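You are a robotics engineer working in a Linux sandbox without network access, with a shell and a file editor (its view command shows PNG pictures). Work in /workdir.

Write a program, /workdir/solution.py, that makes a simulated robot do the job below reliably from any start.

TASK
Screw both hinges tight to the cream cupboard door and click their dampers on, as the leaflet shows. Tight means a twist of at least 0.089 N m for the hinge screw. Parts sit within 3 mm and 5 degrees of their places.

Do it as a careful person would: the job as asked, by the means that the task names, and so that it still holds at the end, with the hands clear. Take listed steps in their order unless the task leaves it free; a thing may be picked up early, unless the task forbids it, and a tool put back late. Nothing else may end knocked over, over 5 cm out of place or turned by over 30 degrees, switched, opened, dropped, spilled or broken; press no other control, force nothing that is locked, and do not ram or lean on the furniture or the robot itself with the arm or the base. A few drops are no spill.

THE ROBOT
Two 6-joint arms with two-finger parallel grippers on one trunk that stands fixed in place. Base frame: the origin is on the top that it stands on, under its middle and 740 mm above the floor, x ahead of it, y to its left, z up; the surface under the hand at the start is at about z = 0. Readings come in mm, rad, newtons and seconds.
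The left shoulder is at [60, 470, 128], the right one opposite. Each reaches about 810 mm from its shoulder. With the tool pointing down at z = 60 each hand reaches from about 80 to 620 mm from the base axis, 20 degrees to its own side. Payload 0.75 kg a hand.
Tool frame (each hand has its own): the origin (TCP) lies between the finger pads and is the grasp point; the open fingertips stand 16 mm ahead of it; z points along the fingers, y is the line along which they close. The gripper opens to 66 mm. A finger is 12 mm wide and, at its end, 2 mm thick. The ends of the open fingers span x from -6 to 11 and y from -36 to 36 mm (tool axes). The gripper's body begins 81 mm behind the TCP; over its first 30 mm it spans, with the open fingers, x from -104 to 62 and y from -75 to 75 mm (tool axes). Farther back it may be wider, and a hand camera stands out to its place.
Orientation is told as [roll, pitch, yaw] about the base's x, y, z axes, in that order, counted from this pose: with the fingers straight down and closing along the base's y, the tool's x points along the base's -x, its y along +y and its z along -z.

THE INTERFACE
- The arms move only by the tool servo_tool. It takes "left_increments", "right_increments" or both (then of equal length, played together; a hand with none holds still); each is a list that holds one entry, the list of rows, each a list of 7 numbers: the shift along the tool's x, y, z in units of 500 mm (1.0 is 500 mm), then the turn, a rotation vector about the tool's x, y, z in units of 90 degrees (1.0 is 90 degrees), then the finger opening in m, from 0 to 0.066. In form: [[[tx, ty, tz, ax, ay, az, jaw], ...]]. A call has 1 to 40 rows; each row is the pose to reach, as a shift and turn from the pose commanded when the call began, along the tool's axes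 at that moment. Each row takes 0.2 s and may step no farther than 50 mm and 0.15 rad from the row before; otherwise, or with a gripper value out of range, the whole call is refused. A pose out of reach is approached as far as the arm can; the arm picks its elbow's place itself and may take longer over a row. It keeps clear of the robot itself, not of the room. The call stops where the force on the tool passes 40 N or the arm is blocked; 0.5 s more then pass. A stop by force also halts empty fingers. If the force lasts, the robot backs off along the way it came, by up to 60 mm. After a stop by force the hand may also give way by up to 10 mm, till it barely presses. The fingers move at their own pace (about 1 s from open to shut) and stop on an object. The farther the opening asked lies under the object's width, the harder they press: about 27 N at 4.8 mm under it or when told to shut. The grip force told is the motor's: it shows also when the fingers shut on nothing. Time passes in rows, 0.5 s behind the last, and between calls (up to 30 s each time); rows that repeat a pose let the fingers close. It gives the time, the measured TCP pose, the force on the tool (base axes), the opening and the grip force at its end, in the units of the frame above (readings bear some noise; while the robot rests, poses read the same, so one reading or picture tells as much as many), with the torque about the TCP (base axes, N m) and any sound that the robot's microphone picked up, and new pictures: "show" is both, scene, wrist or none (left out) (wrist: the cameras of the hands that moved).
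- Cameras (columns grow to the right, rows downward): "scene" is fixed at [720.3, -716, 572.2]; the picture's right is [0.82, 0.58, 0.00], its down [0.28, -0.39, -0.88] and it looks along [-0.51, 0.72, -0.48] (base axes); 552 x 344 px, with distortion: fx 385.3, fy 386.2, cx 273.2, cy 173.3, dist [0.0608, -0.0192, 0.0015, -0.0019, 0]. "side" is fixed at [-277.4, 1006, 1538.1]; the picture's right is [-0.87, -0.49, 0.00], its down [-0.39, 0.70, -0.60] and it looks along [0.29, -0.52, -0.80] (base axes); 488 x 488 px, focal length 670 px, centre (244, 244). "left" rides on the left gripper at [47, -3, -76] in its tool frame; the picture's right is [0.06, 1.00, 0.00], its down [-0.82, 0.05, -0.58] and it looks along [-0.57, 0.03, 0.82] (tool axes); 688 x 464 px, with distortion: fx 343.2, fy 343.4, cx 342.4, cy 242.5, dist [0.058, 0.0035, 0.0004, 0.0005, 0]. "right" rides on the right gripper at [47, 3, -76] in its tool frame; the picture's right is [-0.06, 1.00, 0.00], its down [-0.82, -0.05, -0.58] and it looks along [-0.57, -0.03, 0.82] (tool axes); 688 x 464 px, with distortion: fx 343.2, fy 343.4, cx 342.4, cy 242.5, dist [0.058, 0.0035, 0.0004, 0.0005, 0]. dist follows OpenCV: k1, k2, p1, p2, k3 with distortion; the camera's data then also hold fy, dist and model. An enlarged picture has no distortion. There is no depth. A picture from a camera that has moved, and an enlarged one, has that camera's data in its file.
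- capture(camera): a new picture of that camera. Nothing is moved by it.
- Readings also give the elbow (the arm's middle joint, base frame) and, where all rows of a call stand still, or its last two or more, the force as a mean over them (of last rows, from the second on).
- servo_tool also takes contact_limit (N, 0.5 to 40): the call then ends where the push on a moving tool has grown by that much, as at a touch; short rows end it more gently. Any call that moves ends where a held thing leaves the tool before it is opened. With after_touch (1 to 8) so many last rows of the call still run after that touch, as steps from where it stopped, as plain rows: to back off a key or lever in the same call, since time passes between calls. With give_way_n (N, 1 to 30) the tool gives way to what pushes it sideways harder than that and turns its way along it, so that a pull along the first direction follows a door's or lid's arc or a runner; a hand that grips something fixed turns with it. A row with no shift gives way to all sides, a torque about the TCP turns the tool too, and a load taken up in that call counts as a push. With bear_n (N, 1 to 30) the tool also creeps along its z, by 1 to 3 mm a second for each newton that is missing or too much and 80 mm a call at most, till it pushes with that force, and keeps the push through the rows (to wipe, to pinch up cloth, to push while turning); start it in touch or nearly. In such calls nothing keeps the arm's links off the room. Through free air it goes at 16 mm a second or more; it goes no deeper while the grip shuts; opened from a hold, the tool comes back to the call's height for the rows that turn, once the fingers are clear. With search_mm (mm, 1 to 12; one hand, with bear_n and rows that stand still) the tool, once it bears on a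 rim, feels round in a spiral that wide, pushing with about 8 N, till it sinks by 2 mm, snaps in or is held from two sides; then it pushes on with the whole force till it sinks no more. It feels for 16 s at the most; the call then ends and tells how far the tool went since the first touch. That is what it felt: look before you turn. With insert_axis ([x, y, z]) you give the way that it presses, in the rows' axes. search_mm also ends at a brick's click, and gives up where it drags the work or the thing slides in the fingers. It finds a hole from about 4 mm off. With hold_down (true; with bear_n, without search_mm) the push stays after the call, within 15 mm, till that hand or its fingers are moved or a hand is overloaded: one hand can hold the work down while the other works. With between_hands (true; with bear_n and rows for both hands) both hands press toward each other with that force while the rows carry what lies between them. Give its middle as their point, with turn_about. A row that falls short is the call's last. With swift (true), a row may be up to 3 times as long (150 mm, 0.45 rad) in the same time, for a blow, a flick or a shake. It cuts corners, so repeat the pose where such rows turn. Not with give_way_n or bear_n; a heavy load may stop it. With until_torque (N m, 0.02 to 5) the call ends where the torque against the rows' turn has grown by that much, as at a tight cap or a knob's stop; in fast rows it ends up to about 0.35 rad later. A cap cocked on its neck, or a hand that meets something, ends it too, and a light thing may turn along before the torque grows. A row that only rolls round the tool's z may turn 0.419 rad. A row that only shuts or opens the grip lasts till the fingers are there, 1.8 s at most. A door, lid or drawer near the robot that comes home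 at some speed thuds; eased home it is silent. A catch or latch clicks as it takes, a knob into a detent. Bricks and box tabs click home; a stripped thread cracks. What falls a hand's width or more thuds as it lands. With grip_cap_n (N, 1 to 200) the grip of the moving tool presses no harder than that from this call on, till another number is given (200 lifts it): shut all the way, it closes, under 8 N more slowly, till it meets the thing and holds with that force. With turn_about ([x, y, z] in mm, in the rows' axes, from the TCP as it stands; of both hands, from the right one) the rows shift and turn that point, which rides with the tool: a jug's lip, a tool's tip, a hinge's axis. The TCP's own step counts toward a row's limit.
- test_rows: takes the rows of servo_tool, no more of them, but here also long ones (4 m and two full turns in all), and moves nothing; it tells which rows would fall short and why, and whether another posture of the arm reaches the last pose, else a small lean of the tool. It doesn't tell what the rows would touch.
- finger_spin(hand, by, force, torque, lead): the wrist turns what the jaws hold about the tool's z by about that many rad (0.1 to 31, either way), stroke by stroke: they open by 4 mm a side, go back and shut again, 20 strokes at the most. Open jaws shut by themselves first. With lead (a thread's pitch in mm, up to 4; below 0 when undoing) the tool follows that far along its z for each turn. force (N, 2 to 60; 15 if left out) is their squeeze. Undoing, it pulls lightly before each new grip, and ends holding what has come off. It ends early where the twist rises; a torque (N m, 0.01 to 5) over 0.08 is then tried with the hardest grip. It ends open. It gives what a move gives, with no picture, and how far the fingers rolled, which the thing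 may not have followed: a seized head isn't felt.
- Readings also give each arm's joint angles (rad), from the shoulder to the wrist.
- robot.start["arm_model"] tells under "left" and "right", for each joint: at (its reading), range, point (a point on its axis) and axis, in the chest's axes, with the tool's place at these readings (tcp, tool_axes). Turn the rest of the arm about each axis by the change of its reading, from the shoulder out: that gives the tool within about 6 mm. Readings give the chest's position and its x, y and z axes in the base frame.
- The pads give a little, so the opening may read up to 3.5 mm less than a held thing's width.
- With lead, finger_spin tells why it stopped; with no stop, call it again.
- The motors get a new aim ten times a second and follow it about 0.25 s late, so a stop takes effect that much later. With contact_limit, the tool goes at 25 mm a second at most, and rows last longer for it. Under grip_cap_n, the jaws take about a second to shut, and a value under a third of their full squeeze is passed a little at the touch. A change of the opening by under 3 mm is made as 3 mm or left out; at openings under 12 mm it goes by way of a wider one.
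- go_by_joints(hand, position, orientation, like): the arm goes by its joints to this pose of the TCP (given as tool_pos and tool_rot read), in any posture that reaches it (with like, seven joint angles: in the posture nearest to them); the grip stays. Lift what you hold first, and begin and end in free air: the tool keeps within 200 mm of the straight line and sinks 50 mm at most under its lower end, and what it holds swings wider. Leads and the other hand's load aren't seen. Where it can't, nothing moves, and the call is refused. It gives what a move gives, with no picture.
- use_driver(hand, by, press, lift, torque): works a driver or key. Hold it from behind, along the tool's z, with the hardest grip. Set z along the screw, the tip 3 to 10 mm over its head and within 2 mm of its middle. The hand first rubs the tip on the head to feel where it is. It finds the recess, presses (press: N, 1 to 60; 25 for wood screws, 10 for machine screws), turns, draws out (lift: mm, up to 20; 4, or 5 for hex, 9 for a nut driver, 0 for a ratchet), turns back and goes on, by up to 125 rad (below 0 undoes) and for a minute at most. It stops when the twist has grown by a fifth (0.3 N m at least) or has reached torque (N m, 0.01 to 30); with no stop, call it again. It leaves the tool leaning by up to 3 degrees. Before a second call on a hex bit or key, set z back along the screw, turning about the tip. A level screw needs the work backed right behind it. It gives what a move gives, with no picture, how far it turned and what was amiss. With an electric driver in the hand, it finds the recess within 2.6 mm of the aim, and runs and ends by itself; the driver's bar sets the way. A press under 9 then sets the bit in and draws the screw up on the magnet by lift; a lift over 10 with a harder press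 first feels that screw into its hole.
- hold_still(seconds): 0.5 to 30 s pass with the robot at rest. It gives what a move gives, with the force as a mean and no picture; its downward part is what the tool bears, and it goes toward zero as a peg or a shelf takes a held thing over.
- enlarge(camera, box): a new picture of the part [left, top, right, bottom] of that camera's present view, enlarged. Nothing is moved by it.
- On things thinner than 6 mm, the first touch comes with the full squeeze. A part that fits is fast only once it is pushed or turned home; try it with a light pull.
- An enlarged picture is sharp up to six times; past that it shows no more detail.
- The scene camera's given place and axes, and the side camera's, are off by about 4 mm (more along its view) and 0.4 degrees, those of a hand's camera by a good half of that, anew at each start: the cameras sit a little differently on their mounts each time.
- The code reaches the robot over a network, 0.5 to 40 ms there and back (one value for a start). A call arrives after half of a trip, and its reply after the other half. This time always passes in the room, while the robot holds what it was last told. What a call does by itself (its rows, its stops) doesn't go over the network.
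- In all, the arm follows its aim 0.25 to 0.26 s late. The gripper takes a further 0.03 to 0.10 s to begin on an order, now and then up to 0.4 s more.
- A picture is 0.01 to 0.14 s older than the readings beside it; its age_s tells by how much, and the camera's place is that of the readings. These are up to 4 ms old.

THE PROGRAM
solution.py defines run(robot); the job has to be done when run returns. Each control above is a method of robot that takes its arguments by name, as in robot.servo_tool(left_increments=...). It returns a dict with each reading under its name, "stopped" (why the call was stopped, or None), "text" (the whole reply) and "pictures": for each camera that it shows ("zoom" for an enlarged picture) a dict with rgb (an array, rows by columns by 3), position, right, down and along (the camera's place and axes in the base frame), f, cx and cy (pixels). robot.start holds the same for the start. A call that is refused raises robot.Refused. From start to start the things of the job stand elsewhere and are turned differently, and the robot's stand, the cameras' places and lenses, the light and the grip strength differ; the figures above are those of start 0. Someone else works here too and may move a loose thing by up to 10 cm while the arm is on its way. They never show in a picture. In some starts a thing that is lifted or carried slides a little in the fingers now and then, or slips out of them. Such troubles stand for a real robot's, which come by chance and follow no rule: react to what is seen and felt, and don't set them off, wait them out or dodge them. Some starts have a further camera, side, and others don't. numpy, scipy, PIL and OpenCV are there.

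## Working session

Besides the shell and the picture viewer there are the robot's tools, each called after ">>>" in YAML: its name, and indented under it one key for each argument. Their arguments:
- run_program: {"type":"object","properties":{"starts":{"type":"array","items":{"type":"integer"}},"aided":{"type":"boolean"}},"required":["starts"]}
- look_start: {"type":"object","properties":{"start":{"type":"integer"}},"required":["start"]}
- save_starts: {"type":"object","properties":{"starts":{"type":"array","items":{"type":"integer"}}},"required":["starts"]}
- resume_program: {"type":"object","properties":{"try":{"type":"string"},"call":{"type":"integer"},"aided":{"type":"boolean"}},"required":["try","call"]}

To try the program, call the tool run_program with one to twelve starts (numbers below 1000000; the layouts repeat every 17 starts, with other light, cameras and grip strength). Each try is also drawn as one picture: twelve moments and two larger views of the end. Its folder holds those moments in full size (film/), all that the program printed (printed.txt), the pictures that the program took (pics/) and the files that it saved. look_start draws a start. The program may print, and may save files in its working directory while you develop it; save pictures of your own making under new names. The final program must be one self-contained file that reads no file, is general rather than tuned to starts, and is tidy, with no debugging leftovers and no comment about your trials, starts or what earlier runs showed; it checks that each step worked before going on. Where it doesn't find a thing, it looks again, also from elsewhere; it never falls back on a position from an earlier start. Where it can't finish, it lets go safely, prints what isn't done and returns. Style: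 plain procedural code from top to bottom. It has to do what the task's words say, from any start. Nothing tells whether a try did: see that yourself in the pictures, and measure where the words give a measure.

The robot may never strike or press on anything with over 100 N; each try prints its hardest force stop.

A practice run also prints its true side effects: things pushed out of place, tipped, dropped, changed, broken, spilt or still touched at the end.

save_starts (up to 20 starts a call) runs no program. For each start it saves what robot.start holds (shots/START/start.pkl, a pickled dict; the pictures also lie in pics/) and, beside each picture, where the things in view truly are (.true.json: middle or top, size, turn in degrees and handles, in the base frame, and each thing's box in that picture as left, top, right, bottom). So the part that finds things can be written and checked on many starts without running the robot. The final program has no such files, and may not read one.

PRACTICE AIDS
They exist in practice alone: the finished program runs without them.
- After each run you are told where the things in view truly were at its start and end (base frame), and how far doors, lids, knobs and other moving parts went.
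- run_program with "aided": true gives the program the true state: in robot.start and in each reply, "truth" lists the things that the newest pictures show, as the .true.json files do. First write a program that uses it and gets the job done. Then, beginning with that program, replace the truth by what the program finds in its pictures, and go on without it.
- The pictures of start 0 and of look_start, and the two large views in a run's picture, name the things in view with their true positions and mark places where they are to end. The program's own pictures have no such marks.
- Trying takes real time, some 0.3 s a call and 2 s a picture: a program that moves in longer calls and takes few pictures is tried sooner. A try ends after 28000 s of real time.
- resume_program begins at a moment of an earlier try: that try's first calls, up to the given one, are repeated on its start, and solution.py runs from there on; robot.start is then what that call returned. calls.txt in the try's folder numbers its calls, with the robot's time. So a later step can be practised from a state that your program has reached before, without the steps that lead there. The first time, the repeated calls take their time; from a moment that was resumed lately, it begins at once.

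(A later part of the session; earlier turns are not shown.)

View /workdir/runs/002_start1/pics/000_scene.png

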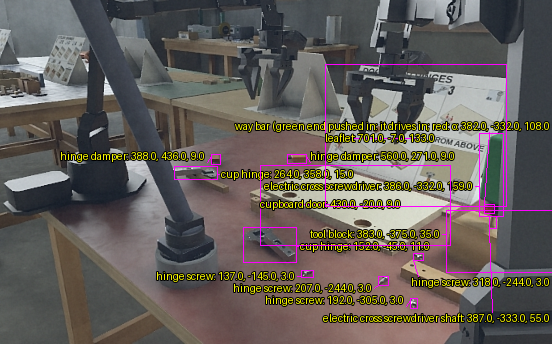

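View /workdir/runs/002_start1/pics/000_side.png

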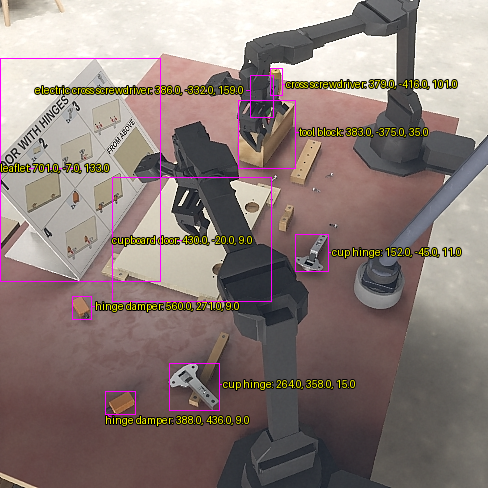

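```bash
cd /workdir; cat > lst.py <<'E'
import json,glob,sys,pickle
for s in sorted(int(p.split('/')[1]) for p in glob.glob('shots/*')):
    th={}
    for f in glob.glob(f'shots/{s}/pics/*.true.json'):
        for t in json.load(open(f))['things']:
            th[(t['name'],tuple(t['centre']))]=t
    st=pickle.load(open(f'shots/{s}/start.pkl','rb'))
    print('==',s,{c:list(p['position']) for c,p in st['pictures'].items() if c in('scene','side')},st['left_tool_pos'],st['right_tool_pos'])
    for k in sorted(th):
        t=th[k]; print('  ',t['name'][:34],t['centre'],t.get('size'),t.get('yaw'),t.get('tilt'),t.get('now',''))
E
python3 lst.py | sed 's/np.float64//g'
```

```text
== 0 {'scene': [(720.3), (-716.0), (572.2)], 'side': [(-277.4), (1006.0), (1538.1)]} [279.7, 217.0, 296.1] [286.3, -17.5, 209.3]
   cross screwdriver [437.0, -299.0, 101.0] [32.0, 28.0, 190.0] -58.0 1 
   cup hinge [133.0, 316.0, 11.0] [64.0, 108.0, 30.0] -147.0 12 
   cup hinge [365.0, 456.0, 11.0] [64.0, 108.0, 30.0] 85.0 12 
   cupboard door [430.0, 80.0, 9.0] [346.0, 246.0, 18.0] -90.0 0 
   electric cross screwdriver [390.0, -229.0, 159.0] [42.0, 42.0, 134.0] -57.0 0 
   hinge damper [415.0, 317.0, 9.0] [23.0, 55.0, 17.0] 52.0 0 
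   hinge damper [604.0, 325.0, 9.0] [23.0, 55.0, 17.0] 45.0 0 
   hinge screw [131.0, -233.0, 4.0] [9.0, 9.0, 19.0] 65.0 80 
   hinge screw [177.0, -354.0, 3.0] [9.0, 9.0, 19.0] -100.0 80 
   hinge screw [259.0, 43.0, 3.0] [9.0, 9.0, 19.0] 24.0 80 
   leaflet [687.0, 9.0, 133.0] [420.0, 193.0, 265.0] -90.0 0 
   tool block [414.0, -264.0, 35.0] [190.0, 70.0, 70.0] -58.0 0 
   way bar (green end pushed in: it d [387.0, -231.0, 108.0] None None None 5.0
== 1 {'scene': [(-336.5), (-544.7), (405.5)], 'side': [(-22.9), (872.0), (1100.3)]} [322.2, 145.1, 238.1] [320.9, -144.7, 211.4]
   cross screwdriver [379.0, -416.0, 101.0] [32.0, 28.0, 190.0] -96.0 1 
   cup hinge [152.0, -45.0, 11.0] [64.0, 108.0, 30.0] -5.0 12 
   cup hinge [264.0, 358.0, 15.0] [64.0, 108.0, 30.0] -117.0 0 
   cupboard door [430.0, -20.0, 9.0] [346.0, 246.0, 18.0] -90.0 0 
   electric cross screwdriver [386.0, -332.0, 159.0] [42.0, 42.0, 134.0] -96.0 0 
   electric cross screwdriver shaft [387.0, -333.0, 55.0] None None None 0.0
   hinge damper [388.0, 436.0, 9.0] [23.0, 55.0, 17.0] -35.0 0 
   hinge damper [560.0, 271.0, 9.0] [23.0, 55.0, 17.0] 54.0 0 
   hinge screw [137.0, -145.0, 3.0] [9.0, 9.0, 19.0] -65.0 80 
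   hinge screw [192.0, -305.0, 3.0] [9.0, 9.0, 19.0] -22.0 80 
   hinge screw [207.0, -244.0, 3.0] [9.0, 9.0, 19.0] -126.0 80 
   hinge screw [318.0, -244.0, 3.0] [9.0, 9.0, 19.0] 6.0 80 
   leaflet [701.0, -7.0, 133.0] [420.0, 193.0, 265.0] -90.0 0 
   tool block [383.0, -375.0, 35.0] [190.0, 70.0, 70.0] -96.0 0 
   way bar (green end pushed in: it d [382.0, -332.0, 108.0] None None None 5.0
== 2 {'scene': [(-35.8), (-666.1), (901.6)], 'side': [(1202.1), (-93.9), (1153.6)]} [350.0, 41.1, 209.8] [352.1, -224.2, 211.7]
   cross screwdriver [407.0, -369.0, 101.0] [32.0, 28.0, 190.0] -101.0 1 
   cup hinge [214.0, 290.0, 15.0] [64.0, 108.0, 30.0] 109.0 0 
   cup hinge [443.0, 388.0, 11.0] [64.0, 108.0, 30.0] 108.0 12 
   cupboard door [430.0, -20.0, 9.0] [346.0, 246.0, 18.0] -90.0 0 
   electric cross screwdriver [421.0, -286.0, 159.0] [42.0, 42.0, 134.0] -101.0 0 
   electric cross screwdriver shaft [422.0, -286.0, 55.0] None None None 0.0
   hinge damper [186.0, 37.0, 9.0] [23.0, 55.0, 17.0] -37.0 0 
   hinge damper [408.0, 202.0, 9.0] [23.0, 55.0, 17.0] -174.0 0 
   hinge screw [188.0, -405.0, 3.0] [9.0, 9.0, 19.0] -177.0 80 
   hinge screw [412.0, -506.0, 3.0] [9.0, 9.0, 19.0] 8.0 80 
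   leaflet [689.0, 12.0, 133.0] [420.0, 193.0, 265.0] -89.0 0 
   tool block [415.0, -328.0, 35.0] [190.0, 70.0, 70.0] -101.0 0 
   way bar (green end pushed in: it d [417.0, -285.0, 108.0] None None None 5.0
== 4 {'scene': [(104.1), (906.0), (380.6)], 'side': [(-407.6), (-654.6), (1112.9)]} [366.4, 201.5, 211.7] [339.5, -93.0, 210.3]
   cross screwdriver [440.0, -392.0, 101.0] [32.0, 28.0, 190.0] -54.0 1 
   cup hinge [261.0, 223.0, 15.0] [64.0, 108.0, 30.0] 72.0 0 
   cup hinge [333.0, 342.0, 11.0] [64.0, 108.0, 30.0] 69.0 12 
   cupboard door [430.0, -20.0, 9.0] [346.0, 246.0, 18.0] -90.0 0 
   electric cross screwdriver [390.0, -324.0, 159.0] [42.0, 42.0, 134.0] -54.0 0 
   electric cross screwdriver shaft [390.0, -324.0, 55.0] None None None 0.0
   hinge damper [393.0, 233.0, 9.0] [23.0, 55.0, 17.0] -41.0 0 
   hinge damper [503.0, 262.0, 9.0] [23.0, 55.0, 17.0] -50.0 0 
   hinge screw [156.0, -214.0, 3.0] [9.0, 9.0, 19.0] -104.0 80 
   leaflet [692.0, -52.0, 133.0] [420.0, 193.0, 265.0] -90.0 0 
   tool block [416.0, -359.0, 35.0] [190.0, 70.0, 70.0] -54.0 0 
   way bar (green end pushed in: it d [386.0, -327.0, 108.0] None None None 5.0
== 5 {'scene': [(904.3), (-381.3), (685.3)], 'side': [(184.0), (-917.3), (384.3)]} [377.0, 178.6, 210.6] [331.2, -120.1, 249.8]
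   cross screwdriver [409.0, -402.0, 101.0] [32.0, 28.0, 190.0] -82.0 1 
   cup hinge [134.0, 137.0, 11.0] [64.0, 108.0, 30.0] 73.0 12 
   cup hinge [213.0, 296.0, 11.0] [64.0, 108.0, 30.0] 169.0 12 
   cupboard door [430.0, -20.0, 9.0] [346.0, 246.0, 18.0] -90.0 0 
   electric cross screwdriver [396.0, -319.0, 159.0] [42.0, 42.0, 134.0] -82.0 0 
   electric cross screwdriver shaft [397.0, -319.0, 55.0] None None None 0.0
   hinge damper [425.0, 251.0, 9.0] [23.0, 55.0, 17.0] 12.0 0 
   hinge damper [524.0, 212.0, 9.0] [23.0, 55.0, 17.0] -145.0 0 
   hinge screw [196.0, -422.0, 3.0] [9.0, 9.0, 19.0] -104.0 80 
   hinge screw [270.0, -429.0, 3.0] [9.0, 9.0, 19.0] -54.0 80 
   leaflet [689.0, -42.0, 133.0] [420.0, 193.0, 265.0] -90.0 0 
   tool block [403.0, -361.0, 35.0] [190.0, 70.0, 70.0] -82.0 0 
   way bar (green end pushed in: it d [392.0, -320.0, 108.0] None None None 5.0
== 6 {'scene': [(-137.4), (619.4), (809.0)], 'side': [(-93.2), (-571.4), (1123.6)]} [333.5, 307.8, 290.7] [347.6, -49.1, 209.3]
   cross screwdriver [452.0, -346.0, 101.0] [32.0, 28.0, 190.0] -100.0 1 
   cup hinge [234.0, 77.0, 11.0] [64.0, 108.0, 30.0] 119.0 12 
   cup hinge [524.0, 346.0, 11.0] [64.0, 108.0, 30.0] -81.0 12 
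   cupboard door [430.0, 30.0, 9.0] [346.0, 246.0, 18.0] -90.0 0 
   electric cross screwdriver [466.0, -263.0, 159.0] [42.0, 42.0, 134.0] -100.0 0 
   hinge damper [221.0, 215.0, 9.0] [23.0, 55.0, 17.0] 54.0 0 
   hinge damper [490.0, 447.0, 9.0] [23.0, 55.0, 17.0] 102.0 0 
   hinge screw [89.0, -168.0, 3.0] [9.0, 9.0, 19.0] 180.0 80 
   hinge screw [177.0, -38.0, 4.0] [9.0, 9.0, 19.0] -159.0 80 
   hinge screw [215.0, -134.0, 3.0] [9.0, 9.0, 19.0] -92.0 80 
   hinge screw [284.0, -38.0, 4.0] [9.0, 9.0, 19.0] -102.0 80 
   leaflet [707.0, 92.0, 133.0] [420.0, 193.0, 265.0] -90.0 0 
   tool block [460.0, -306.0, 35.0] [190.0, 70.0, 70.0] -100.0 0 
   way bar (green end pushed in: it d [462.0, -262.0, 108.0] None None None 5.0
== 7 {'scene': [(673.5), (-772.5), (512.7)], 'side': [(-288.0), (1343.5), (1163.5)]} [363.9, 203.8, 211.3] [270.2, -98.9, 264.9]
   cross screwdriver [504.0, -369.0, 101.0] [32.0, 28.0, 190.0] -91.0 1 
   cup hinge [231.0, 185.0, 11.0] [64.0, 108.0, 30.0] 29.0 12 
   cup hinge [402.0, 313.0, 11.0] [64.0, 108.0, 30.0] 87.0 12 
   cupboard door [430.0, -20.0, 9.0] [346.0, 246.0, 18.0] -90.0 0 
   electric cross screwdriver [504.0, -284.0, 159.0] [42.0, 42.0, 134.0] -91.0 0 
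   electric cross screwdriver shaft [505.0, -285.0, 55.0] None None None 0.0
   hinge damper [551.0, 219.0, 9.0] [23.0, 55.0, 17.0] -26.0 0 
   hinge damper [620.0, 364.0, 9.0] [23.0, 55.0, 17.0] 138.0 0 
   hinge screw [123.0, -162.0, 3.0] [9.0, 9.0, 19.0] -157.0 80 
   hinge screw [182.0, -92.0, 3.0] [9.0, 9.0, 19.0] -19.0 80 
   hinge screw [415.0, -276.0, 3.0] [9.0, 9.0, 19.0] -28.0 80 
   leaflet [696.0, -16.0, 133.0] [420.0, 193.0, 265.0] -89.0 0 
   tool block [504.0, -327.0, 35.0] [190.0, 70.0, 70.0] -91.0 0 
   way bar (green end pushed in: it d [499.0, -285.0, 108.0] None None None 5.0
== 8 {'scene': [(1116.1), (426.9), (579.5)], 'side': [(-618.9), (-920.9), (532.8)]} [358.7, 214.6, 211.8] [331.4, -118.8, 241.1]
   cross screwdriver [423.0, -378.0, 101.0] [32.0, 28.0, 190.0] -125.0 1 
   cup hinge [183.0, 222.0, 11.0] [64.0, 108.0, 30.0] -106.0 12 
   cup hinge [270.0, 455.0, 11.0] [64.0, 108.0, 30.0] -154.0 12 
   cupboard door [430.0, -20.0, 9.0] [346.0, 246.0, 18.0] -90.0 0 
   electric cross screwdriver [470.0, -308.0, 159.0] [42.0, 42.0, 134.0] -125.0 0 
   electric cross screwdriver shaft [470.0, -309.0, 55.0] None None None 0.0
   hinge damper [200.0, 60.0, 9.0] [23.0, 55.0, 17.0] -13.0 0 
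   hinge damper [410.0, 414.0, 9.0] [23.0, 55.0, 17.0] 142.0 0 
   hinge screw [132.0, -141.0, 3.0] [9.0, 9.0, 19.0] -162.0 80 
   hinge screw [139.0, -82.0, 3.0] [9.0, 9.0, 19.0] 175.0 80 
   leaflet [694.0, -41.0, 133.0] [420.0, 193.0, 265.0] -90.0 0 
   tool block [446.0, -344.0, 35.0] [190.0, 70.0, 70.0] -125.0 0 
   way bar (green end pushed in: it d [466.0, -306.0, 108.0] None None None 5.0
== 9 {'scene': [(-77.3), (823.1), (510.7)], 'side': [(-303.2), (1235.4), (1203.8)]} [309.2, 172.2, 258.2] [330.8, -120.2, 253.0]
   cup hinge [268.0, 404.0, 11.0] [64.0, 108.0, 30.0] 38.0 12 
   cup hinge [288.0, 233.0, 15.0] [64.0, 108.0, 30.0] -73.0 0 
   cupboard door [430.0, -20.0, 9.0] [346.0, 246.0, 18.0] -90.0 0 
   electric cross screwdriver [412.0, -288.0, 159.0] [42.0, 42.0, 134.0] -62.0 0 
   electric cross screwdriver shaft [413.0, -287.0, 55.0] None None None 0.0
   hinge damper [411.0, 225.0, 9.0] [23.0, 55.0, 17.0] 0.0 0 
   hinge damper [504.0, 348.0, 9.0] [23.0, 55.0, 17.0] 18.0 0 
   hinge screw [143.0, -173.0, 3.0] [9.0, 9.0, 19.0] 77.0 80 
   hinge screw [313.0, -326.0, 3.0] [9.0, 9.0, 19.0] -57.0 80 
   leaflet [692.0, -6.0, 133.0] [420.0, 193.0, 265.0] -90.0 0 
   tool block [434.0, -325.0, 35.0] [190.0, 70.0, 70.0] -62.0 0 
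   way bar (green end pushed in: it d [408.0, -290.0, 108.0] None None None 5.0
== 10 {'scene': [(-332.8), (1393.0), (1109.7)], 'side': [(1350.1), (1050.6), (1109.6)]} [363.7, 206.5, 211.7] [324.3, -135.5, 211.2]
   cross screwdriver [414.0, -391.0, 101.0] [32.0, 28.0, 190.0] -125.0 1 
   cup hinge [182.0, 23.0, 11.0] [64.0, 108.0, 30.0] -176.0 12 
   cup hinge [611.0, 331.0, 11.0] [64.0, 108.0, 30.0] -79.0 12 
   cupboard door [430.0, -20.0, 9.0] [346.0, 246.0, 18.0] -90.0 0 
   electric cross screwdriver [461.0, -321.0, 159.0] [42.0, 42.0, 134.0] -124.0 0 
   electric cross screwdriver shaft [462.0, -322.0, 55.0] None None None 0.0
   hinge damper [323.0, 263.0, 9.0] [23.0, 55.0, 17.0] 161.0 0 
   hinge damper [420.0, 224.0, 9.0] [23.0, 55.0, 17.0] -57.0 0 
   hinge screw [315.0, -264.0, 3.0] [9.0, 9.0, 19.0] 164.0 80 
   leaflet [707.0, -17.0, 133.0] [420.0, 193.0, 265.0] -90.0 0 
   tool block [438.0, -357.0, 35.0] [190.0, 70.0, 70.0] -125.0 0 
   way bar (green end pushed in: it d [457.0, -319.0, 108.0] None None None 5.0
== 11 {'scene': [(165.5), (-374.4), (914.4)], 'side': [(-169.5), (743.1), (1198.5)]} [327.5, 261.1, 269.3] [336.0, -102.2, 210.7]
   cross screwdriver [433.0, -333.0, 101.0] [32.0, 28.0, 190.0] -101.0 1 
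   cup hinge [202.0, 34.0, 11.0] [64.0, 108.0, 30.0] -102.0 12 
   cup hinge [288.0, 452.0, 15.0] [64.0, 108.0, 30.0] -13.0 0 
   cupboard door [430.0, 30.0, 9.0] [346.0, 246.0, 18.0] -90.0 0 
   electric cross screwdriver [448.0, -250.0, 159.0] [42.0, 42.0, 134.0] -101.0 0 
   hinge damper [160.0, 130.0, 9.0] [23.0, 55.0, 17.0] 73.0 0 
   hinge damper [390.0, 413.0, 9.0] [23.0, 55.0, 17.0] 106.0 0 
   hinge screw [177.0, -87.0, 3.0] [9.0, 9.0, 19.0] 152.0 80 
   hinge screw [207.0, -152.0, 3.0] [9.0, 9.0, 19.0] 177.0 80 
   hinge screw [328.0, -209.0, 3.0] [9.0, 9.0, 19.0] -20.0 80 
   leaflet [689.0, 27.0, 133.0] [420.0, 193.0, 265.0] -89.0 0 
   tool block [441.0, -292.0, 35.0] [190.0, 70.0, 70.0] -101.0 0 
   way bar (green end pushed in: it d [444.0, -249.0, 108.0] None None None 5.0
== 12 {'scene': [(-370.0), (-584.6), (1175.0)], 'side': [(-132.1), (1082.5), (928.5)]} [332.9, 117.6, 211.0] [355.7, -218.4, 212.1]
   cross screwdriver [465.0, -395.0, 101.0] [32.0, 28.0, 190.0] -108.0 1 
   cup hinge [277.0, 386.0, 15.0] [64.0, 108.0, 30.0] -18.0 0 
   cup hinge [412.0, 292.0, 11.0] [64.0, 108.0, 30.0] 72.0 12 
   cupboard door [430.0, -20.0, 9.0] [346.0, 246.0, 18.0] -90.0 0 
   electric cross screwdriver [491.0, -315.0, 159.0] [42.0, 42.0, 134.0] -108.0 0 
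   electric cross screwdriver shaft [491.0, -315.0, 55.0] None None None 0.0
   hinge damper [171.0, 113.0, 9.0] [23.0, 55.0, 17.0] 101.0 0 
   hinge damper [637.0, 281.0, 9.0] [23.0, 55.0, 17.0] -37.0 0 
   leaflet [688.0, -48.0, 133.0] [420.0, 193.0, 265.0] -91.0 0 
   tool block [478.0, -356.0, 35.0] [190.0, 70.0, 70.0] -108.0 0 
   way bar (green end pushed in: it d [486.0, -313.0, 108.0] None None None 5.0
== 13 {'scene': [(562.9), (-832.7), (440.4)], 'side': [(-247.1), (985.9), (949.7)]} [332.8, 119.0, 239.4] [370.0, -192.1, 211.4]
   cross screwdriver [471.0, -355.0, 101.0] [32.0, 28.0, 190.0] -112.0 1 
   cup hinge [171.0, 238.0, 11.0] [64.0, 108.0, 30.0] -168.0 12 
   cup hinge [468.0, 199.0, 11.0] [64.0, 108.0, 30.0] 90.0 12 
   cupboard door [430.0, -20.0, 9.0] [346.0, 246.0, 18.0] -90.0 0 
   electric cross screwdriver [501.0, -276.0, 159.0] [42.0, 42.0, 134.0] -112.0 0 
   electric cross screwdriver shaft [502.0, -277.0, 55.0] None None None 0.0
   hinge damper [473.0, 453.0, 9.0] [23.0, 55.0, 17.0] -80.0 0 
   hinge damper [522.0, 326.0, 9.0] [23.0, 55.0, 17.0] 60.0 0 
   hinge screw [132.0, -362.0, 3.0] [9.0, 9.0, 19.0] 173.0 80 
   hinge screw [161.0, -215.0, 3.0] [9.0, 9.0, 19.0] -144.0 80 
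   hinge screw [315.0, -367.0, 3.0] [9.0, 9.0, 19.0] -73.0 80 
   hinge screw [374.0, -273.0, 3.0] [9.0, 9.0, 19.0] -126.0 80 
   leaflet [691.0, 108.0, 133.0] [420.0, 193.0, 265.0] -87.0 0 
   tool block [486.0, -316.0, 35.0] [190.0, 70.0, 70.0] -112.0 0 
   way bar (green end pushed in: it d [497.0, -275.0, 108.0] None None None 5.0
== 14 {'scene': [(124.3), (-464.6), (959.7)], 'side': [(239.9), (-848.6), (451.7)]} [308.2, 173.9, 287.3] [335.4, -104.4, 210.5]
   cross screwdriver [387.0, -484.0, 101.0] [32.0, 28.0, 190.0] -110.0 1 
   cup hinge [253.0, 414.0, 11.0] [64.0, 108.0, 30.0] 107.0 12 
   cup hinge [352.0, 266.0, 11.0] [64.0, 108.0, 30.0] 166.0 12 
   cupboard door [430.0, -70.0, 9.0] [346.0, 246.0, 18.0] -90.0 0 
   electric cross screwdriver [415.0, -404.0, 159.0] [42.0, 42.0, 134.0] -110.0 0 
   hinge damper [210.0, 102.0, 9.0] [23.0, 55.0, 17.0] -85.0 0 
   hinge damper [465.0, 296.0, 9.0] [23.0, 55.0, 17.0] 96.0 0 
   hinge screw [138.0, -99.0, 3.0] [9.0, 9.0, 19.0] -109.0 80 
   hinge screw [214.0, -94.0, 3.0] [9.0, 9.0, 19.0] -8.0 80 
   hinge screw [233.0, -42.0, 3.0] [9.0, 9.0, 19.0] 83.0 80 
   hinge screw [314.0, -313.0, 3.0] [9.0, 9.0, 19.0] -125.0 80 
   leaflet [684.0, -159.0, 133.0] [420.0, 193.0, 265.0] -87.0 0 
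   tool block [401.0, -445.0, 35.0] [190.0, 70.0, 70.0] -110.0 0 
   way bar (green end pushed in: it d [410.0, -403.0, 108.0] None None None 5.0
== 15 {'scene': [(58.1), (201.4), (1098.2)], 'side': [(-1091.8), (2007.2), (1578.7)]} [318.4, 153.4, 250.6] [323.6, -136.8, 211.7]
   cross screwdriver [449.0, -403.0, 101.0] [32.0, 28.0, 190.0] -120.0 1 
   cup hinge [283.0, 406.0, 15.0] [64.0, 108.0, 30.0] -41.0 0 
   cup hinge [407.0, 282.0, 11.0] [64.0, 108.0, 30.0] -87.0 12 
   cupboard door [430.0, -20.0, 9.0] [346.0, 246.0, 18.0] -90.0 0 
   electric cross screwdriver [490.0, -330.0, 159.0] [42.0, 42.0, 134.0] -120.0 0 
   electric cross screwdriver shaft [491.0, -330.0, 55.0] None None None 0.0
   hinge damper [98.0, 88.0, 9.0] [23.0, 55.0, 17.0] 158.0 0 
   hinge damper [534.0, 288.0, 9.0] [23.0, 55.0, 17.0] -148.0 0 
   leaflet [701.0, 6.0, 133.0] [420.0, 193.0, 265.0] -91.0 0 
   tool block [470.0, -367.0, 35.0] [190.0, 70.0, 70.0] -120.0 0 
   way bar (green end pushed in: it d [486.0, -327.0, 108.0] None None None 5.0
== 16 {'scene': [(-13.0), (718.7), (833.7)], 'side': [(-388.0), (-530.3), (1080.5)]} [318.6, 153.7, 261.7] [347.6, -56.3, 209.6]
   cross screwdriver [395.0, -402.0, 101.0] [32.0, 28.0, 190.0] -81.0 1 
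   cup hinge [238.0, 321.0, 15.0] [64.0, 108.0, 30.0] 79.0 0 
   cup hinge [419.0, 385.0, 11.0] [64.0, 108.0, 30.0] -116.0 12 
   cupboard door [430.0, -20.0, 9.0] [346.0, 246.0, 18.0] -90.0 0 
   electric cross screwdriver [382.0, -319.0, 159.0] [42.0, 42.0, 134.0] -81.0 0 
   electric cross screwdriver shaft [383.0, -320.0, 55.0] None None None 0.0
   hinge damper [127.0, 76.0, 9.0] [23.0, 55.0, 17.0] 87.0 0 
   hinge damper [505.0, 218.0, 9.0] [23.0, 55.0, 17.0] 7.0 0 
   hinge screw [145.0, -90.0, 3.0] [9.0, 9.0, 19.0] -113.0 80 
   hinge screw [166.0, -133.0, 3.0] [9.0, 9.0, 19.0] -178.0 80 
   hinge screw [227.0, -191.0, 3.0] [9.0, 9.0, 19.0] 43.0 80 
   hinge screw [285.0, -199.0, 9.0] [9.0, 9.0, 19.0] -177.0 38 
   leaflet [696.0, -27.0, 133.0] [420.0, 193.0, 265.0] -90.0 0 
   tool block [389.0, -362.0, 35.0] [190.0, 70.0, 70.0] -81.0 0 
   way bar (green end pushed in: it d [377.0, -320.0, 108.0] None None None 5.0
```

```bash
cd /workdir; mkdir -p v; cat > mont.py <<'E'
import sys,cv2,numpy as np
def mont(files,out,cols=2,scale=1.0):
    ims=[cv2.imread(f) if isinstance(f,str) else f for f in files]
    ims=[cv2.resize(i,None,fx=scale,fy=scale,interpolation=cv2.INTER_CUBIC if scale>1 else cv2.INTER_AREA) for i in ims]
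    h=max(i.shape[0] for i in ims); w=max(i.shape[1] for i in ims)
    rows=(len(ims)+cols-1)//cols
    M=np.zeros((rows*h,cols*w,3),np.uint8)
    for k,i in enumerate(ims):
        M[k//cols*h:k//cols*h+i.shape[0],k%cols*w:k%cols*w+i.shape[1]]=i
    cv2.imwrite(out,M)
if __name__=='__main__':
    mont(sys.argv[4:],sys.argv[1],int(sys.argv[2]),float(sys.argv[3]))
E
python3 mont.py v/a.png 2 1.5 shots/15/pics/000_scene.png shots/11/pics/000_scene.png shots/14/pics/000_scene.png shots/2/pics/000_scene.png
cat > solution.py <<'E'
import numpy as np
from PIL import Image
def run(robot):
    r=robot.enlarge(camera='scene',box=[320,50,510,210])
    print(r['text'])
    r=robot.enlarge(camera='side',box=[0,50,230,280])
    print({k:v for k,v in r['pictures']['zoom'].items() if k!='rgb'}, r['pictures']['zoom']['rgb'].shape)
    r=robot.enlarge(camera='side',box=[150,330,250,430])
    r=robot.enlarge(camera='side',box=[260,130,360,280])
    r=robot.enlarge(camera='scene',box=[230,210,310,270])
    r=robot.enlarge(camera='scene',box=[440,120,540,290])
    print(dir(robot))
E
```

```text
(no output)
```

View /workdir/v/a.png

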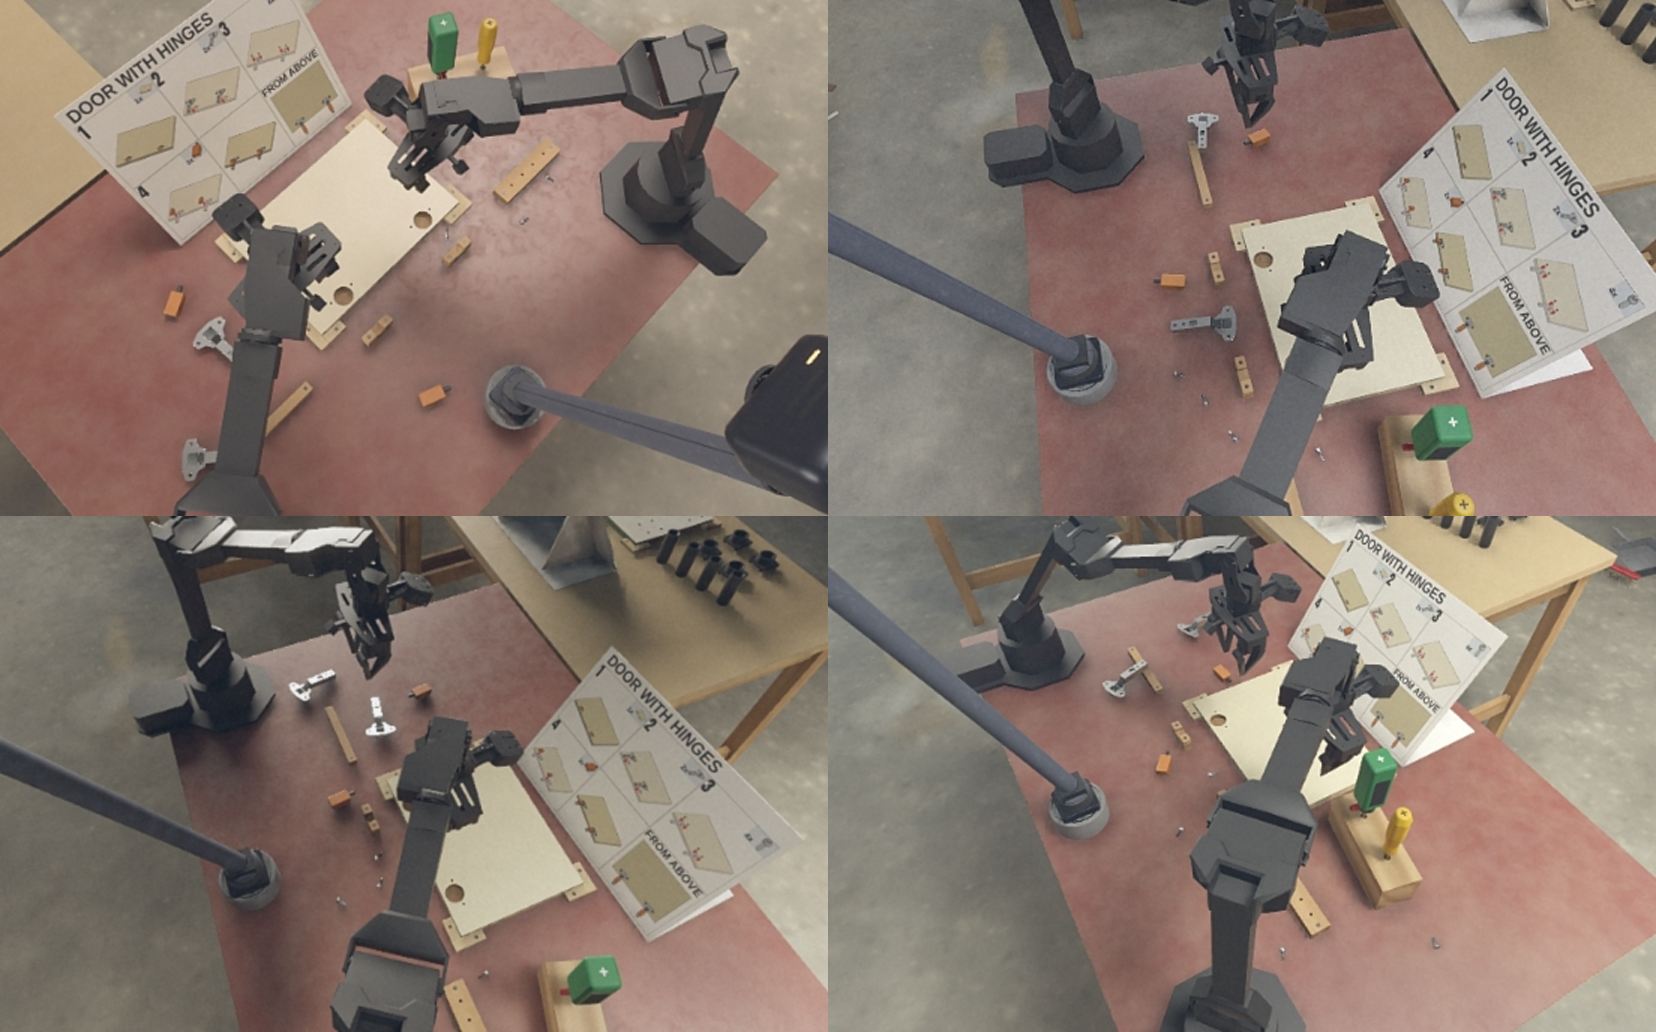

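>>> run_program:
  starts: [1]
  aided: true

```text
start 1: the program ran to its end; ended at 0 s after 6 calls; force stops 0; side effects: none; picture: runs/003_start1/film.png
truly, at the start (base frame, mm): cup hinge middle [264.0, 358.0, 15.0], turned -117.0 degrees; cup hinge middle [152.0, -45.0, 11.0], turned -5.0 degrees; hinge damper middle [560.0, 271.0, 9.0], turned 54.0 degrees; hinge screw middle [192.0, -305.0, 3.0], turned -22.0 degrees; hinge screw middle [318.0, -244.0, 3.0], turned 6.0 degrees; hinge damper middle [388.0, 436.0, 9.0], turned -35.0 degrees; hinge screw middle [207.0, -244.0, 3.0], turned -126.0 degrees; hinge screw middle [137.0, -145.0, 3.0], turned -65.0 degrees; electric cross screwdriver middle [386.0, -332.0, 159.0], turned -96.0 degrees; way bar (green end pushed in: it drives in; red: o middle [382.0, -332.0, 108.0], slid to 5.0 (shut -5.0, open 5.0); electric cross screwdriver shaft middle [387.0, -333.0, 55.0], turned to 0.0 degrees (shut 0.0, open 360.0); cupboard door middle [430.0, -20.0, 9.0], turned -90.0 degrees; cross screwdriver middle [379.0, -416.0, 101.0], turned -96.0 degrees; tool block middle [383.0, -375.0, 35.0], turned -96.0 degrees; leaflet middle [701.0, -7.0, 133.0], turned -90.0 degrees
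truly, at the end (base frame, mm): cup hinge middle [264.0, 358.0, 15.0], turned -117.0 degrees; cup hinge middle [152.0, -45.0, 11.0], turned -5.0 degrees; hinge damper middle [560.0, 271.0, 9.0], turned 54.0 degrees; hinge screw middle [192.0, -305.0, 3.0], turned -22.0 degrees; hinge screw middle [318.0, -244.0, 3.0], turned 6.0 degrees; hinge damper middle [388.0, 436.0, 9.0], turned -35.0 degrees; hinge screw middle [207.0, -244.0, 3.0], turned -126.0 degrees; hinge screw middle [137.0, -145.0, 3.0], turned -65.0 degrees; electric cross screwdriver middle [386.0, -332.0, 159.0], turned -96.0 degrees; way bar (green end pushed in: it drives in; red: o middle [382.0, -332.0, 108.0], slid to 5.0 (shut -5.0, open 5.0); electric cross screwdriver shaft middle [387.0, -333.0, 55.0], turned to 0.0 degrees (shut 0.0, open 360.0); cupboard door middle [430.0, -20.0, 9.0], turned -90.0 degrees; cross screwdriver middle [379.0, -416.0, 101.0], turned -96.0 degrees; tool block middle [383.0, -375.0, 35.0], turned -96.0 degrees; leaflet middle [701.0, -7.0, 133.0], turned -90.0 degrees
truly, parts that move: way bar (green end pushed in: it drives in; red: o slides from -5 (shut) to 5 (open) mm: 5 at the start, 5 to 5 on the way, 5 at the end; electric cross screwdriver shaft turns from 0 (shut) to 360 (open) degrees: 0 at the start, 0 to 0 on the way, 0 at the end
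2.18 times; it has an f, cx and cy of its own
{'position': array([ -22.9,  872. , 1100.3]), 'right': array([-0.9361, -0.3516,  0.    ]), 'down': array([-0.2657,  0.7072, -0.6552]), 'along': array([ 0.2304, -0.6133, -0.7555]), 'f': 1353.6, 'cx': 517.7, 'cy': 411.6, 'age_s': 0.048} (488, 488, 3)
['Refused', '__class__', '__delattr__', '__dict__', '__dir__', '__doc__', '__eq__', '__firstlineno__', '__format__', '__ge__', '__getattr__', '__getattribute__', '__getstate__', '__gt__', '__hash__', '__init__', '__init_subclass__', '__le__', '__lt__', '__module__', '__ne__', '__new__', '__reduce__', '__reduce_ex__', '__repr__', '__setattr__', '__sizeof__', '__static_attributes__', '__str__', '__subclasshook__', '__weakref__', '_answer', '_n', 'start']
```

```bash
cd /workdir; ls -R runs/003_start1; cat runs/003_start1/calls.txt; python3 mont.py v/a.png 3 1.0 runs/003_start1/pics/*zoom*.png
```

```text
runs/003_start1:
calls.txt
film
film.png
pics
printed.txt
solution.py

runs/003_start1/film:
00_0s.png
01_0s.png
02_0s.png
03_0s.png
04_0s.png
05_0s.png
06_0s.png
07_0s.png
08_0s.png
09_0s.png
10_0s.png
11_0s.png

runs/003_start1/pics:
000_left.json
000_left.png
000_right.json
000_right.png
000_scene.json
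000_scene.png
000_side.json
000_side.png
001_zoom.json
001_zoom.png
002_zoom.json
002_zoom.png
003_zoom.json
003_zoom.png
004_zoom.json
004_zoom.png
005_zoom.json
005_zoom.png
006_zoom.json
006_zoom.png
1 0.0 s enlarge
2 0.1 s enlarge
3 0.1 s enlarge
4 0.1 s enlarge
5 0.1 s enlarge
6 0.1 s enlarge
```

View /workdir/v/a.png

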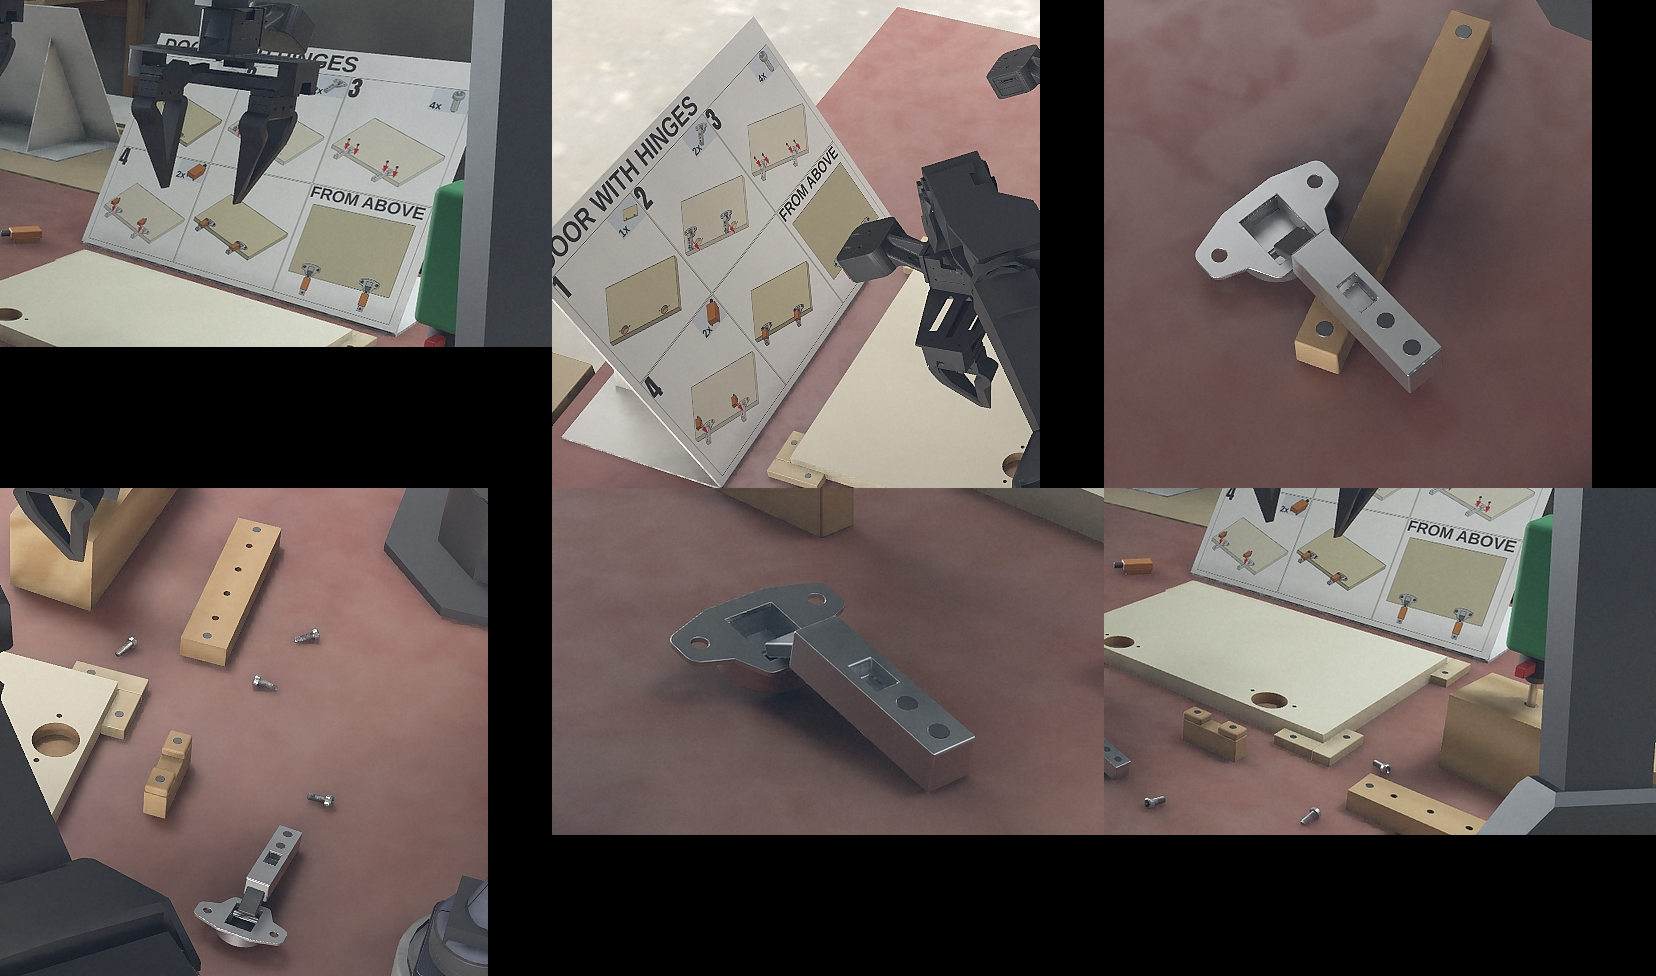

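```bash
cd /workdir; cat > lib0.py <<'E'
import numpy as np, cv2, pickle, time, os
from scipy.spatial.transform import Rotation as Rot
np.set_printoptions(precision=2,suppress=True,linewidth=200)
DOWN=np.diag([-1.,1,-1])
LOG=[]
class S: pass
def rpy2R(r): return Rot.from_euler('xyz',r).as_matrix()@DOWN
def R2rpy(R): return Rot.from_matrix(R@DOWN).as_euler('xyz')
def ori(yaw=0,pitch=0,roll=0):
    # yaw about base z (deg), then pitch about the hand's closing line
    return Rot.from_euler('z',yaw,degrees=True).as_matrix()@Rot.from_euler('y',pitch,degrees=True).as_matrix()@Rot.from_euler('x',roll,degrees=True).as_matrix()@DOWN
def init(robot):
    S.robot=robot; S.r=robot.start; S.jaw={'left':.066,'right':.066}; LOG.append(('start',{},robot.start))
def call(name,**k):
    r=getattr(S.robot,name)(**k)
    if 'left_tool_pos' in r: S.r=r
    LOG.append((name,k,{a:b for a,b in r.items()}))
    return r
def pose(h): return np.array(S.r[h+'_tool_pos'],float),rpy2R(S.r[h+'_tool_rot'])
def step(h,dp,dR=None,jaw=None,v=40.,w=.12,hold=0,**k):
    p,R=pose(h)
    t=R.T@np.array(dp,float)
    a=np.zeros(3) if dR is None else R.T@Rot.from_matrix(dR).as_rotvec()
    if jaw is not None: S.jaw[h]=jaw/1000
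    n=int(max(1,np.ceil(np.linalg.norm(t)/v),np.ceil(np.linalg.norm(a)/w)))
    rows=[list(map(float,[*(t*i/n/500),*(a*i/n/(np.pi/2)),S.jaw[h]])) for i in range(1,n+1)]
    rows+=[rows[-1]]*hold
    return call('servo_tool',**{h+'_increments':[rows]},**k)
def goto(h,P,Q=None,it=1,**k):
    for _ in range(it):
        p,R=pose(h)
        r=step(h,np.array(P,float)-p,None if Q is None else Q@R.T,**k)
    return r
def show(h,tag=''):
    r=S.r; print(tag,'t',r['time'],r[h+'_tool_pos'],np.degrees(r[h+'_tool_rot']),'F',r[h+'_ft_force'],'w',r[h+'_grip_width'],r[h+'_gripper_force'],r['stopped'])
def dump():
    pickle.dump(LOG,open('log.pkl','wb'))
E
cat > m.py <<'E'
def run(robot):
    init(robot)
    print(os.getcwd(),os.listdir('.'),os.path.exists('/workdir/lib0.py'))
    t=time.time()
    h='left'
    r=goto(h,[264,358,120],ori(0,0)); print(r['text']); print(r.keys())
    goto(h,[264,358,120],ori(0,0)); show(h)
    goto(h,[264,358,120],ori(0,0)); show(h)
    r=call('capture',camera=h); print(r['text'],r.keys())
    call('enlarge',camera=h,box=[200,0,500,200])
    for d in [1,1,1,1,1,1,-1,-1,-1,-1,-1,-1,-1]:
        step(h,[d,0,0]); show(h,'x%d'%d)
    for d in [1,1,1,1,1,1,-1,-1,-1,-1,-1,-1,-1]:
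        step(h,[0,d,0]); show(h,'y%d'%d)
    for d in [1,1,1,1,1,1,-1,-1,-1,-1,-1,-1,-1]:
        step(h,[0,0,d]); show(h,'z%d'%d)
    print(time.time()-t)
    goto(h,[560,271,80],ori(0,0),it=2); show(h)
    call('capture',camera=h)
    call('enlarge',camera=h,box=[240,0,450,200])
    goto(h,[480,271,80],ori(0,0),it=2); show(h)
    call('capture',camera=h)
    goto(h,[300,150,250],ori(0,0),it=2); show(h)
    call('capture',camera=h)
    step(h,[0,0,0],jaw=0,hold=5); show(h)
    call('capture',camera=h)
    h='right'
    goto(h,[260,-330,250],ori(0,0),it=2); show(h)
    call('capture',camera=h)
    goto(h,[200,-250,150],ori(0,0),it=2); show(h)
    call('capture',camera=h)
    goto(h,[207,-244,40],ori(0,0),it=2); show(h)
    call('capture',camera=h)
    call('enlarge',camera=h,box=[260,60,430,200])
    print(time.time()-t)
    dump()
E
cat lib0.py m.py > solution.py
```

```text
(no output)
```

>>> run_program:
  starts: [1]
  aided: true

```text
start 1: the program ran to its end; ended at 48 s after 66 calls; force stops 0; side effects: none; picture: runs/004_start1/film.png
truly, at the start (base frame, mm): cup hinge middle [264.0, 358.0, 15.0], turned -117.0 degrees; cup hinge middle [152.0, -45.0, 11.0], turned -5.0 degrees; hinge damper middle [560.0, 271.0, 9.0], turned 54.0 degrees; hinge screw middle [192.0, -305.0, 3.0], turned -22.0 degrees; hinge screw middle [318.0, -244.0, 3.0], turned 6.0 degrees; hinge damper middle [388.0, 436.0, 9.0], turned -35.0 degrees; hinge screw middle [207.0, -244.0, 3.0], turned -126.0 degrees; hinge screw middle [137.0, -145.0, 3.0], turned -65.0 degrees; electric cross screwdriver middle [386.0, -332.0, 159.0], turned -96.0 degrees; way bar (green end pushed in: it drives in; red: o middle [382.0, -332.0, 108.0], slid to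 5.0 (shut -5.0, open 5.0); electric cross screwdriver shaft middle [387.0, -333.0, 55.0], turned to 0.0 degrees (shut 0.0, open 360.0); cupboard door middle [430.0, -20.0, 9.0], turned -90.0 degrees; cross screwdriver middle [379.0, -416.0, 101.0], turned -96.0 degrees; tool block middle [383.0, -375.0, 35.0], turned -96.0 degrees; leaflet middle [701.0, -7.0, 133.0], turned -90.0 degrees
truly, at the end (base frame, mm): cup hinge middle [264.0, 358.0, 15.0], turned -117.0 degrees; cup hinge middle [152.0, -45.0, 11.0], turned -5.0 degrees; hinge damper middle [560.0, 271.0, 9.0], turned 54.0 degrees; hinge screw middle [192.0, -305.0, 3.0], turned -22.0 degrees; hinge screw middle [318.0, -244.0, 3.0], turned 6.0 degrees; hinge damper middle [388.0, 436.0, 9.0], turned -35.0 degrees; hinge screw middle [207.0, -244.0, 3.0], turned -126.0 degrees; hinge screw middle [137.0, -145.0, 3.0], turned -65.0 degrees; electric cross screwdriver shaft middle [387.0, -333.0, 55.0], turned to 0.0 degrees (shut 0.0, open 360.0); way bar (green end pushed in: it drives in; red: o middle [382.0, -332.0, 108.0], slid to 5.0 (shut -5.0, open 5.0); tool block middle [383.0, -375.0, 35.0], turned -96.0 degrees; electric cross screwdriver middle [386.0, -332.0, 159.0], turned -96.0 degrees; cross screwdriver middle [379.0, -416.0, 101.0], turned -96.0 degrees; cupboard door middle [430.0, -20.0, 9.0], turned -90.0 degrees
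truly, parts that move: way bar (green end pushed in: it drives in; red: o slides from -5 (shut) to 5 (open) mm: 5 at the start, 5 to 5 on the way, 5 at the end; electric cross screwdriver shaft turns from 0 (shut) to 360 (open) degrees: 0 at the start, 0 to 0 on the way, 0 at the end
 [5.8, -4.8, 1.4] w 66.0 0.0 None
y1 t 17.3 [262.3, 363.4, 119.9] [ 0.    0.   -0.23] F [5.6, -5.2, 0.7] w 66.0 0.0 None
y-1 t 18.0 [262.0, 363.7, 119.7] [ 0.    0.   -0.23] F [4.1, -3.8, 1.5] w 66.0 0.0 None
y-1 t 18.7 [262.0, 363.7, 119.7] [ 0.    0.   -0.23] F [4.0, -1.4, 1.9] w 66.0 0.0 None
y-1 t 19.4 [262.0, 363.7, 119.6] [ 0.    0.   -0.11] F [1.1, 1.1, 0.5] w 66.0 0.0 None
y-1 t 20.2 [261.9, 363.4, 119.6] [ 0.    0.   -0.11] F [-0.9, 1.9, 0.9] w 66.0 0.0 None
y-1 t 20.9 [261.4, 362.0, 119.6] [ 0.    0.   -0.11] F [-0.3, 2.2, 1.1] w 66.0 0.1 None
y-1 t 21.6 [261.2, 361.7, 119.6] [ 0.    0.   -0.11] F [-1.7, 2.9, 1.9] w 66.0 0.1 None
y-1 t 22.3 [261.1, 361.3, 119.6] [0. 0. 0.] F [-1.5, 2.3, 1.8] w 66.0 0.2 None
z1 t 23.1 [260.8, 360.8, 119.6] [ 0.    0.   -0.11] F [-2.0, 2.8, -2.2] w 66.0 0.0 None
z1 t 23.8 [260.0, 360.9, 119.5] [ 0.11  0.17 -0.11] F [-1.4, 2.7, -2.9] w 66.0 0.1 None
z1 t 24.5 [259.4, 361.0, 119.6] [ 0.17  0.29 -0.11] F [-0.4, 1.0, -2.6] w 66.0 0.0 None
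z1 t 25.2 [259.2, 360.9, 120.4] [ 0.29  0.4  -0.11] F [-2.9, 2.6, -4.4] w 66.0 0.0 None
z1 t 26.0 [259.0, 361.0, 120.7] [ 0.29  0.52 -0.11] F [-1.6, 1.9, -5.2] w 66.0 0.1 None
z1 t 26.7 [259.6, 360.7, 121.7] [ 0.29  0.52 -0.11] F [-2.5, 2.2, -4.8] w 66.0 0.0 None
z-1 t 27.4 [259.5, 360.7, 121.8] [ 0.29  0.52 -0.11] F [0.1, 1.5, -2.8] w 66.0 0.1 None
z-1 t 28.1 [260.1, 360.4, 122.1] [ 0.23  0.29 -0.11] F [-1.1, -0.1, -2.0] w 66.0 0.1 None
z-1 t 28.9 [261.3, 359.8, 122.1] [ 0.    0.   -0.06] F [1.0, 1.5, 1.3] w 66.0 0.1 None
z-1 t 29.6 [261.4, 359.8, 122.1] [ 0.    0.   -0.06] F [0.4, 0.3, 0.0] w 66.0 0.1 None
z-1 t 30.3 [261.8, 359.3, 122.1] [-0.11 -0.17 -0.11] F [-0.1, 1.2, 1.6] w 66.0 0.1 None
z-1 t 31.0 [262.7, 359.0, 121.9] [-0.17 -0.4  -0.11] F [0.7, 0.0, 3.2] w 66.0 0.0 None
z-1 t 31.7 [262.6, 359.0, 121.4] [-0.17 -0.52 -0.11] F [1.4, -0.3, 3.5] w 66.0 0.0 None
21.271990537643433
 t 34.6 [560.4, 271.3, 75.8] [ 0.11  0.52 -0.11] F [-12.0, 3.6, -2.7] w 66.0 0.1 None
 t 36.5 [480.9, 271.8, 79.6] [ 0.17 -0.52  0.52] F [12.4, -4.8, -1.8] w 66.0 0.0 None
 t 39.1 [297.8, 150.8, 253.9] [ 0.11 -0.11 -0.17] F [-3.2, 2.5, -5.0] w 66.0 0.0 None
 t 41.7 [297.9, 150.3, 255.1] [-0.11 -0.23 -0.17] F [-1.9, 0.1, -1.9] w 0.0 18.7 None
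 t 44.0 [259.0, -330.7, 250.0] [0.23 0.17 0.  ] F [2.6, 2.5, 4.6] w 66.0 0.1 None
 t 46.0 [201.1, -250.3, 149.8] [ 0.   -0.29 -0.11] F [2.3, -0.1, 3.0] w 66.0 0.1 None
 t 47.9 [206.1, -243.1, 38.7] [0.11 0.11 0.  ] F [0.2, 1.5, 2.9] w 66.0 0.1 None
36.57792043685913
```

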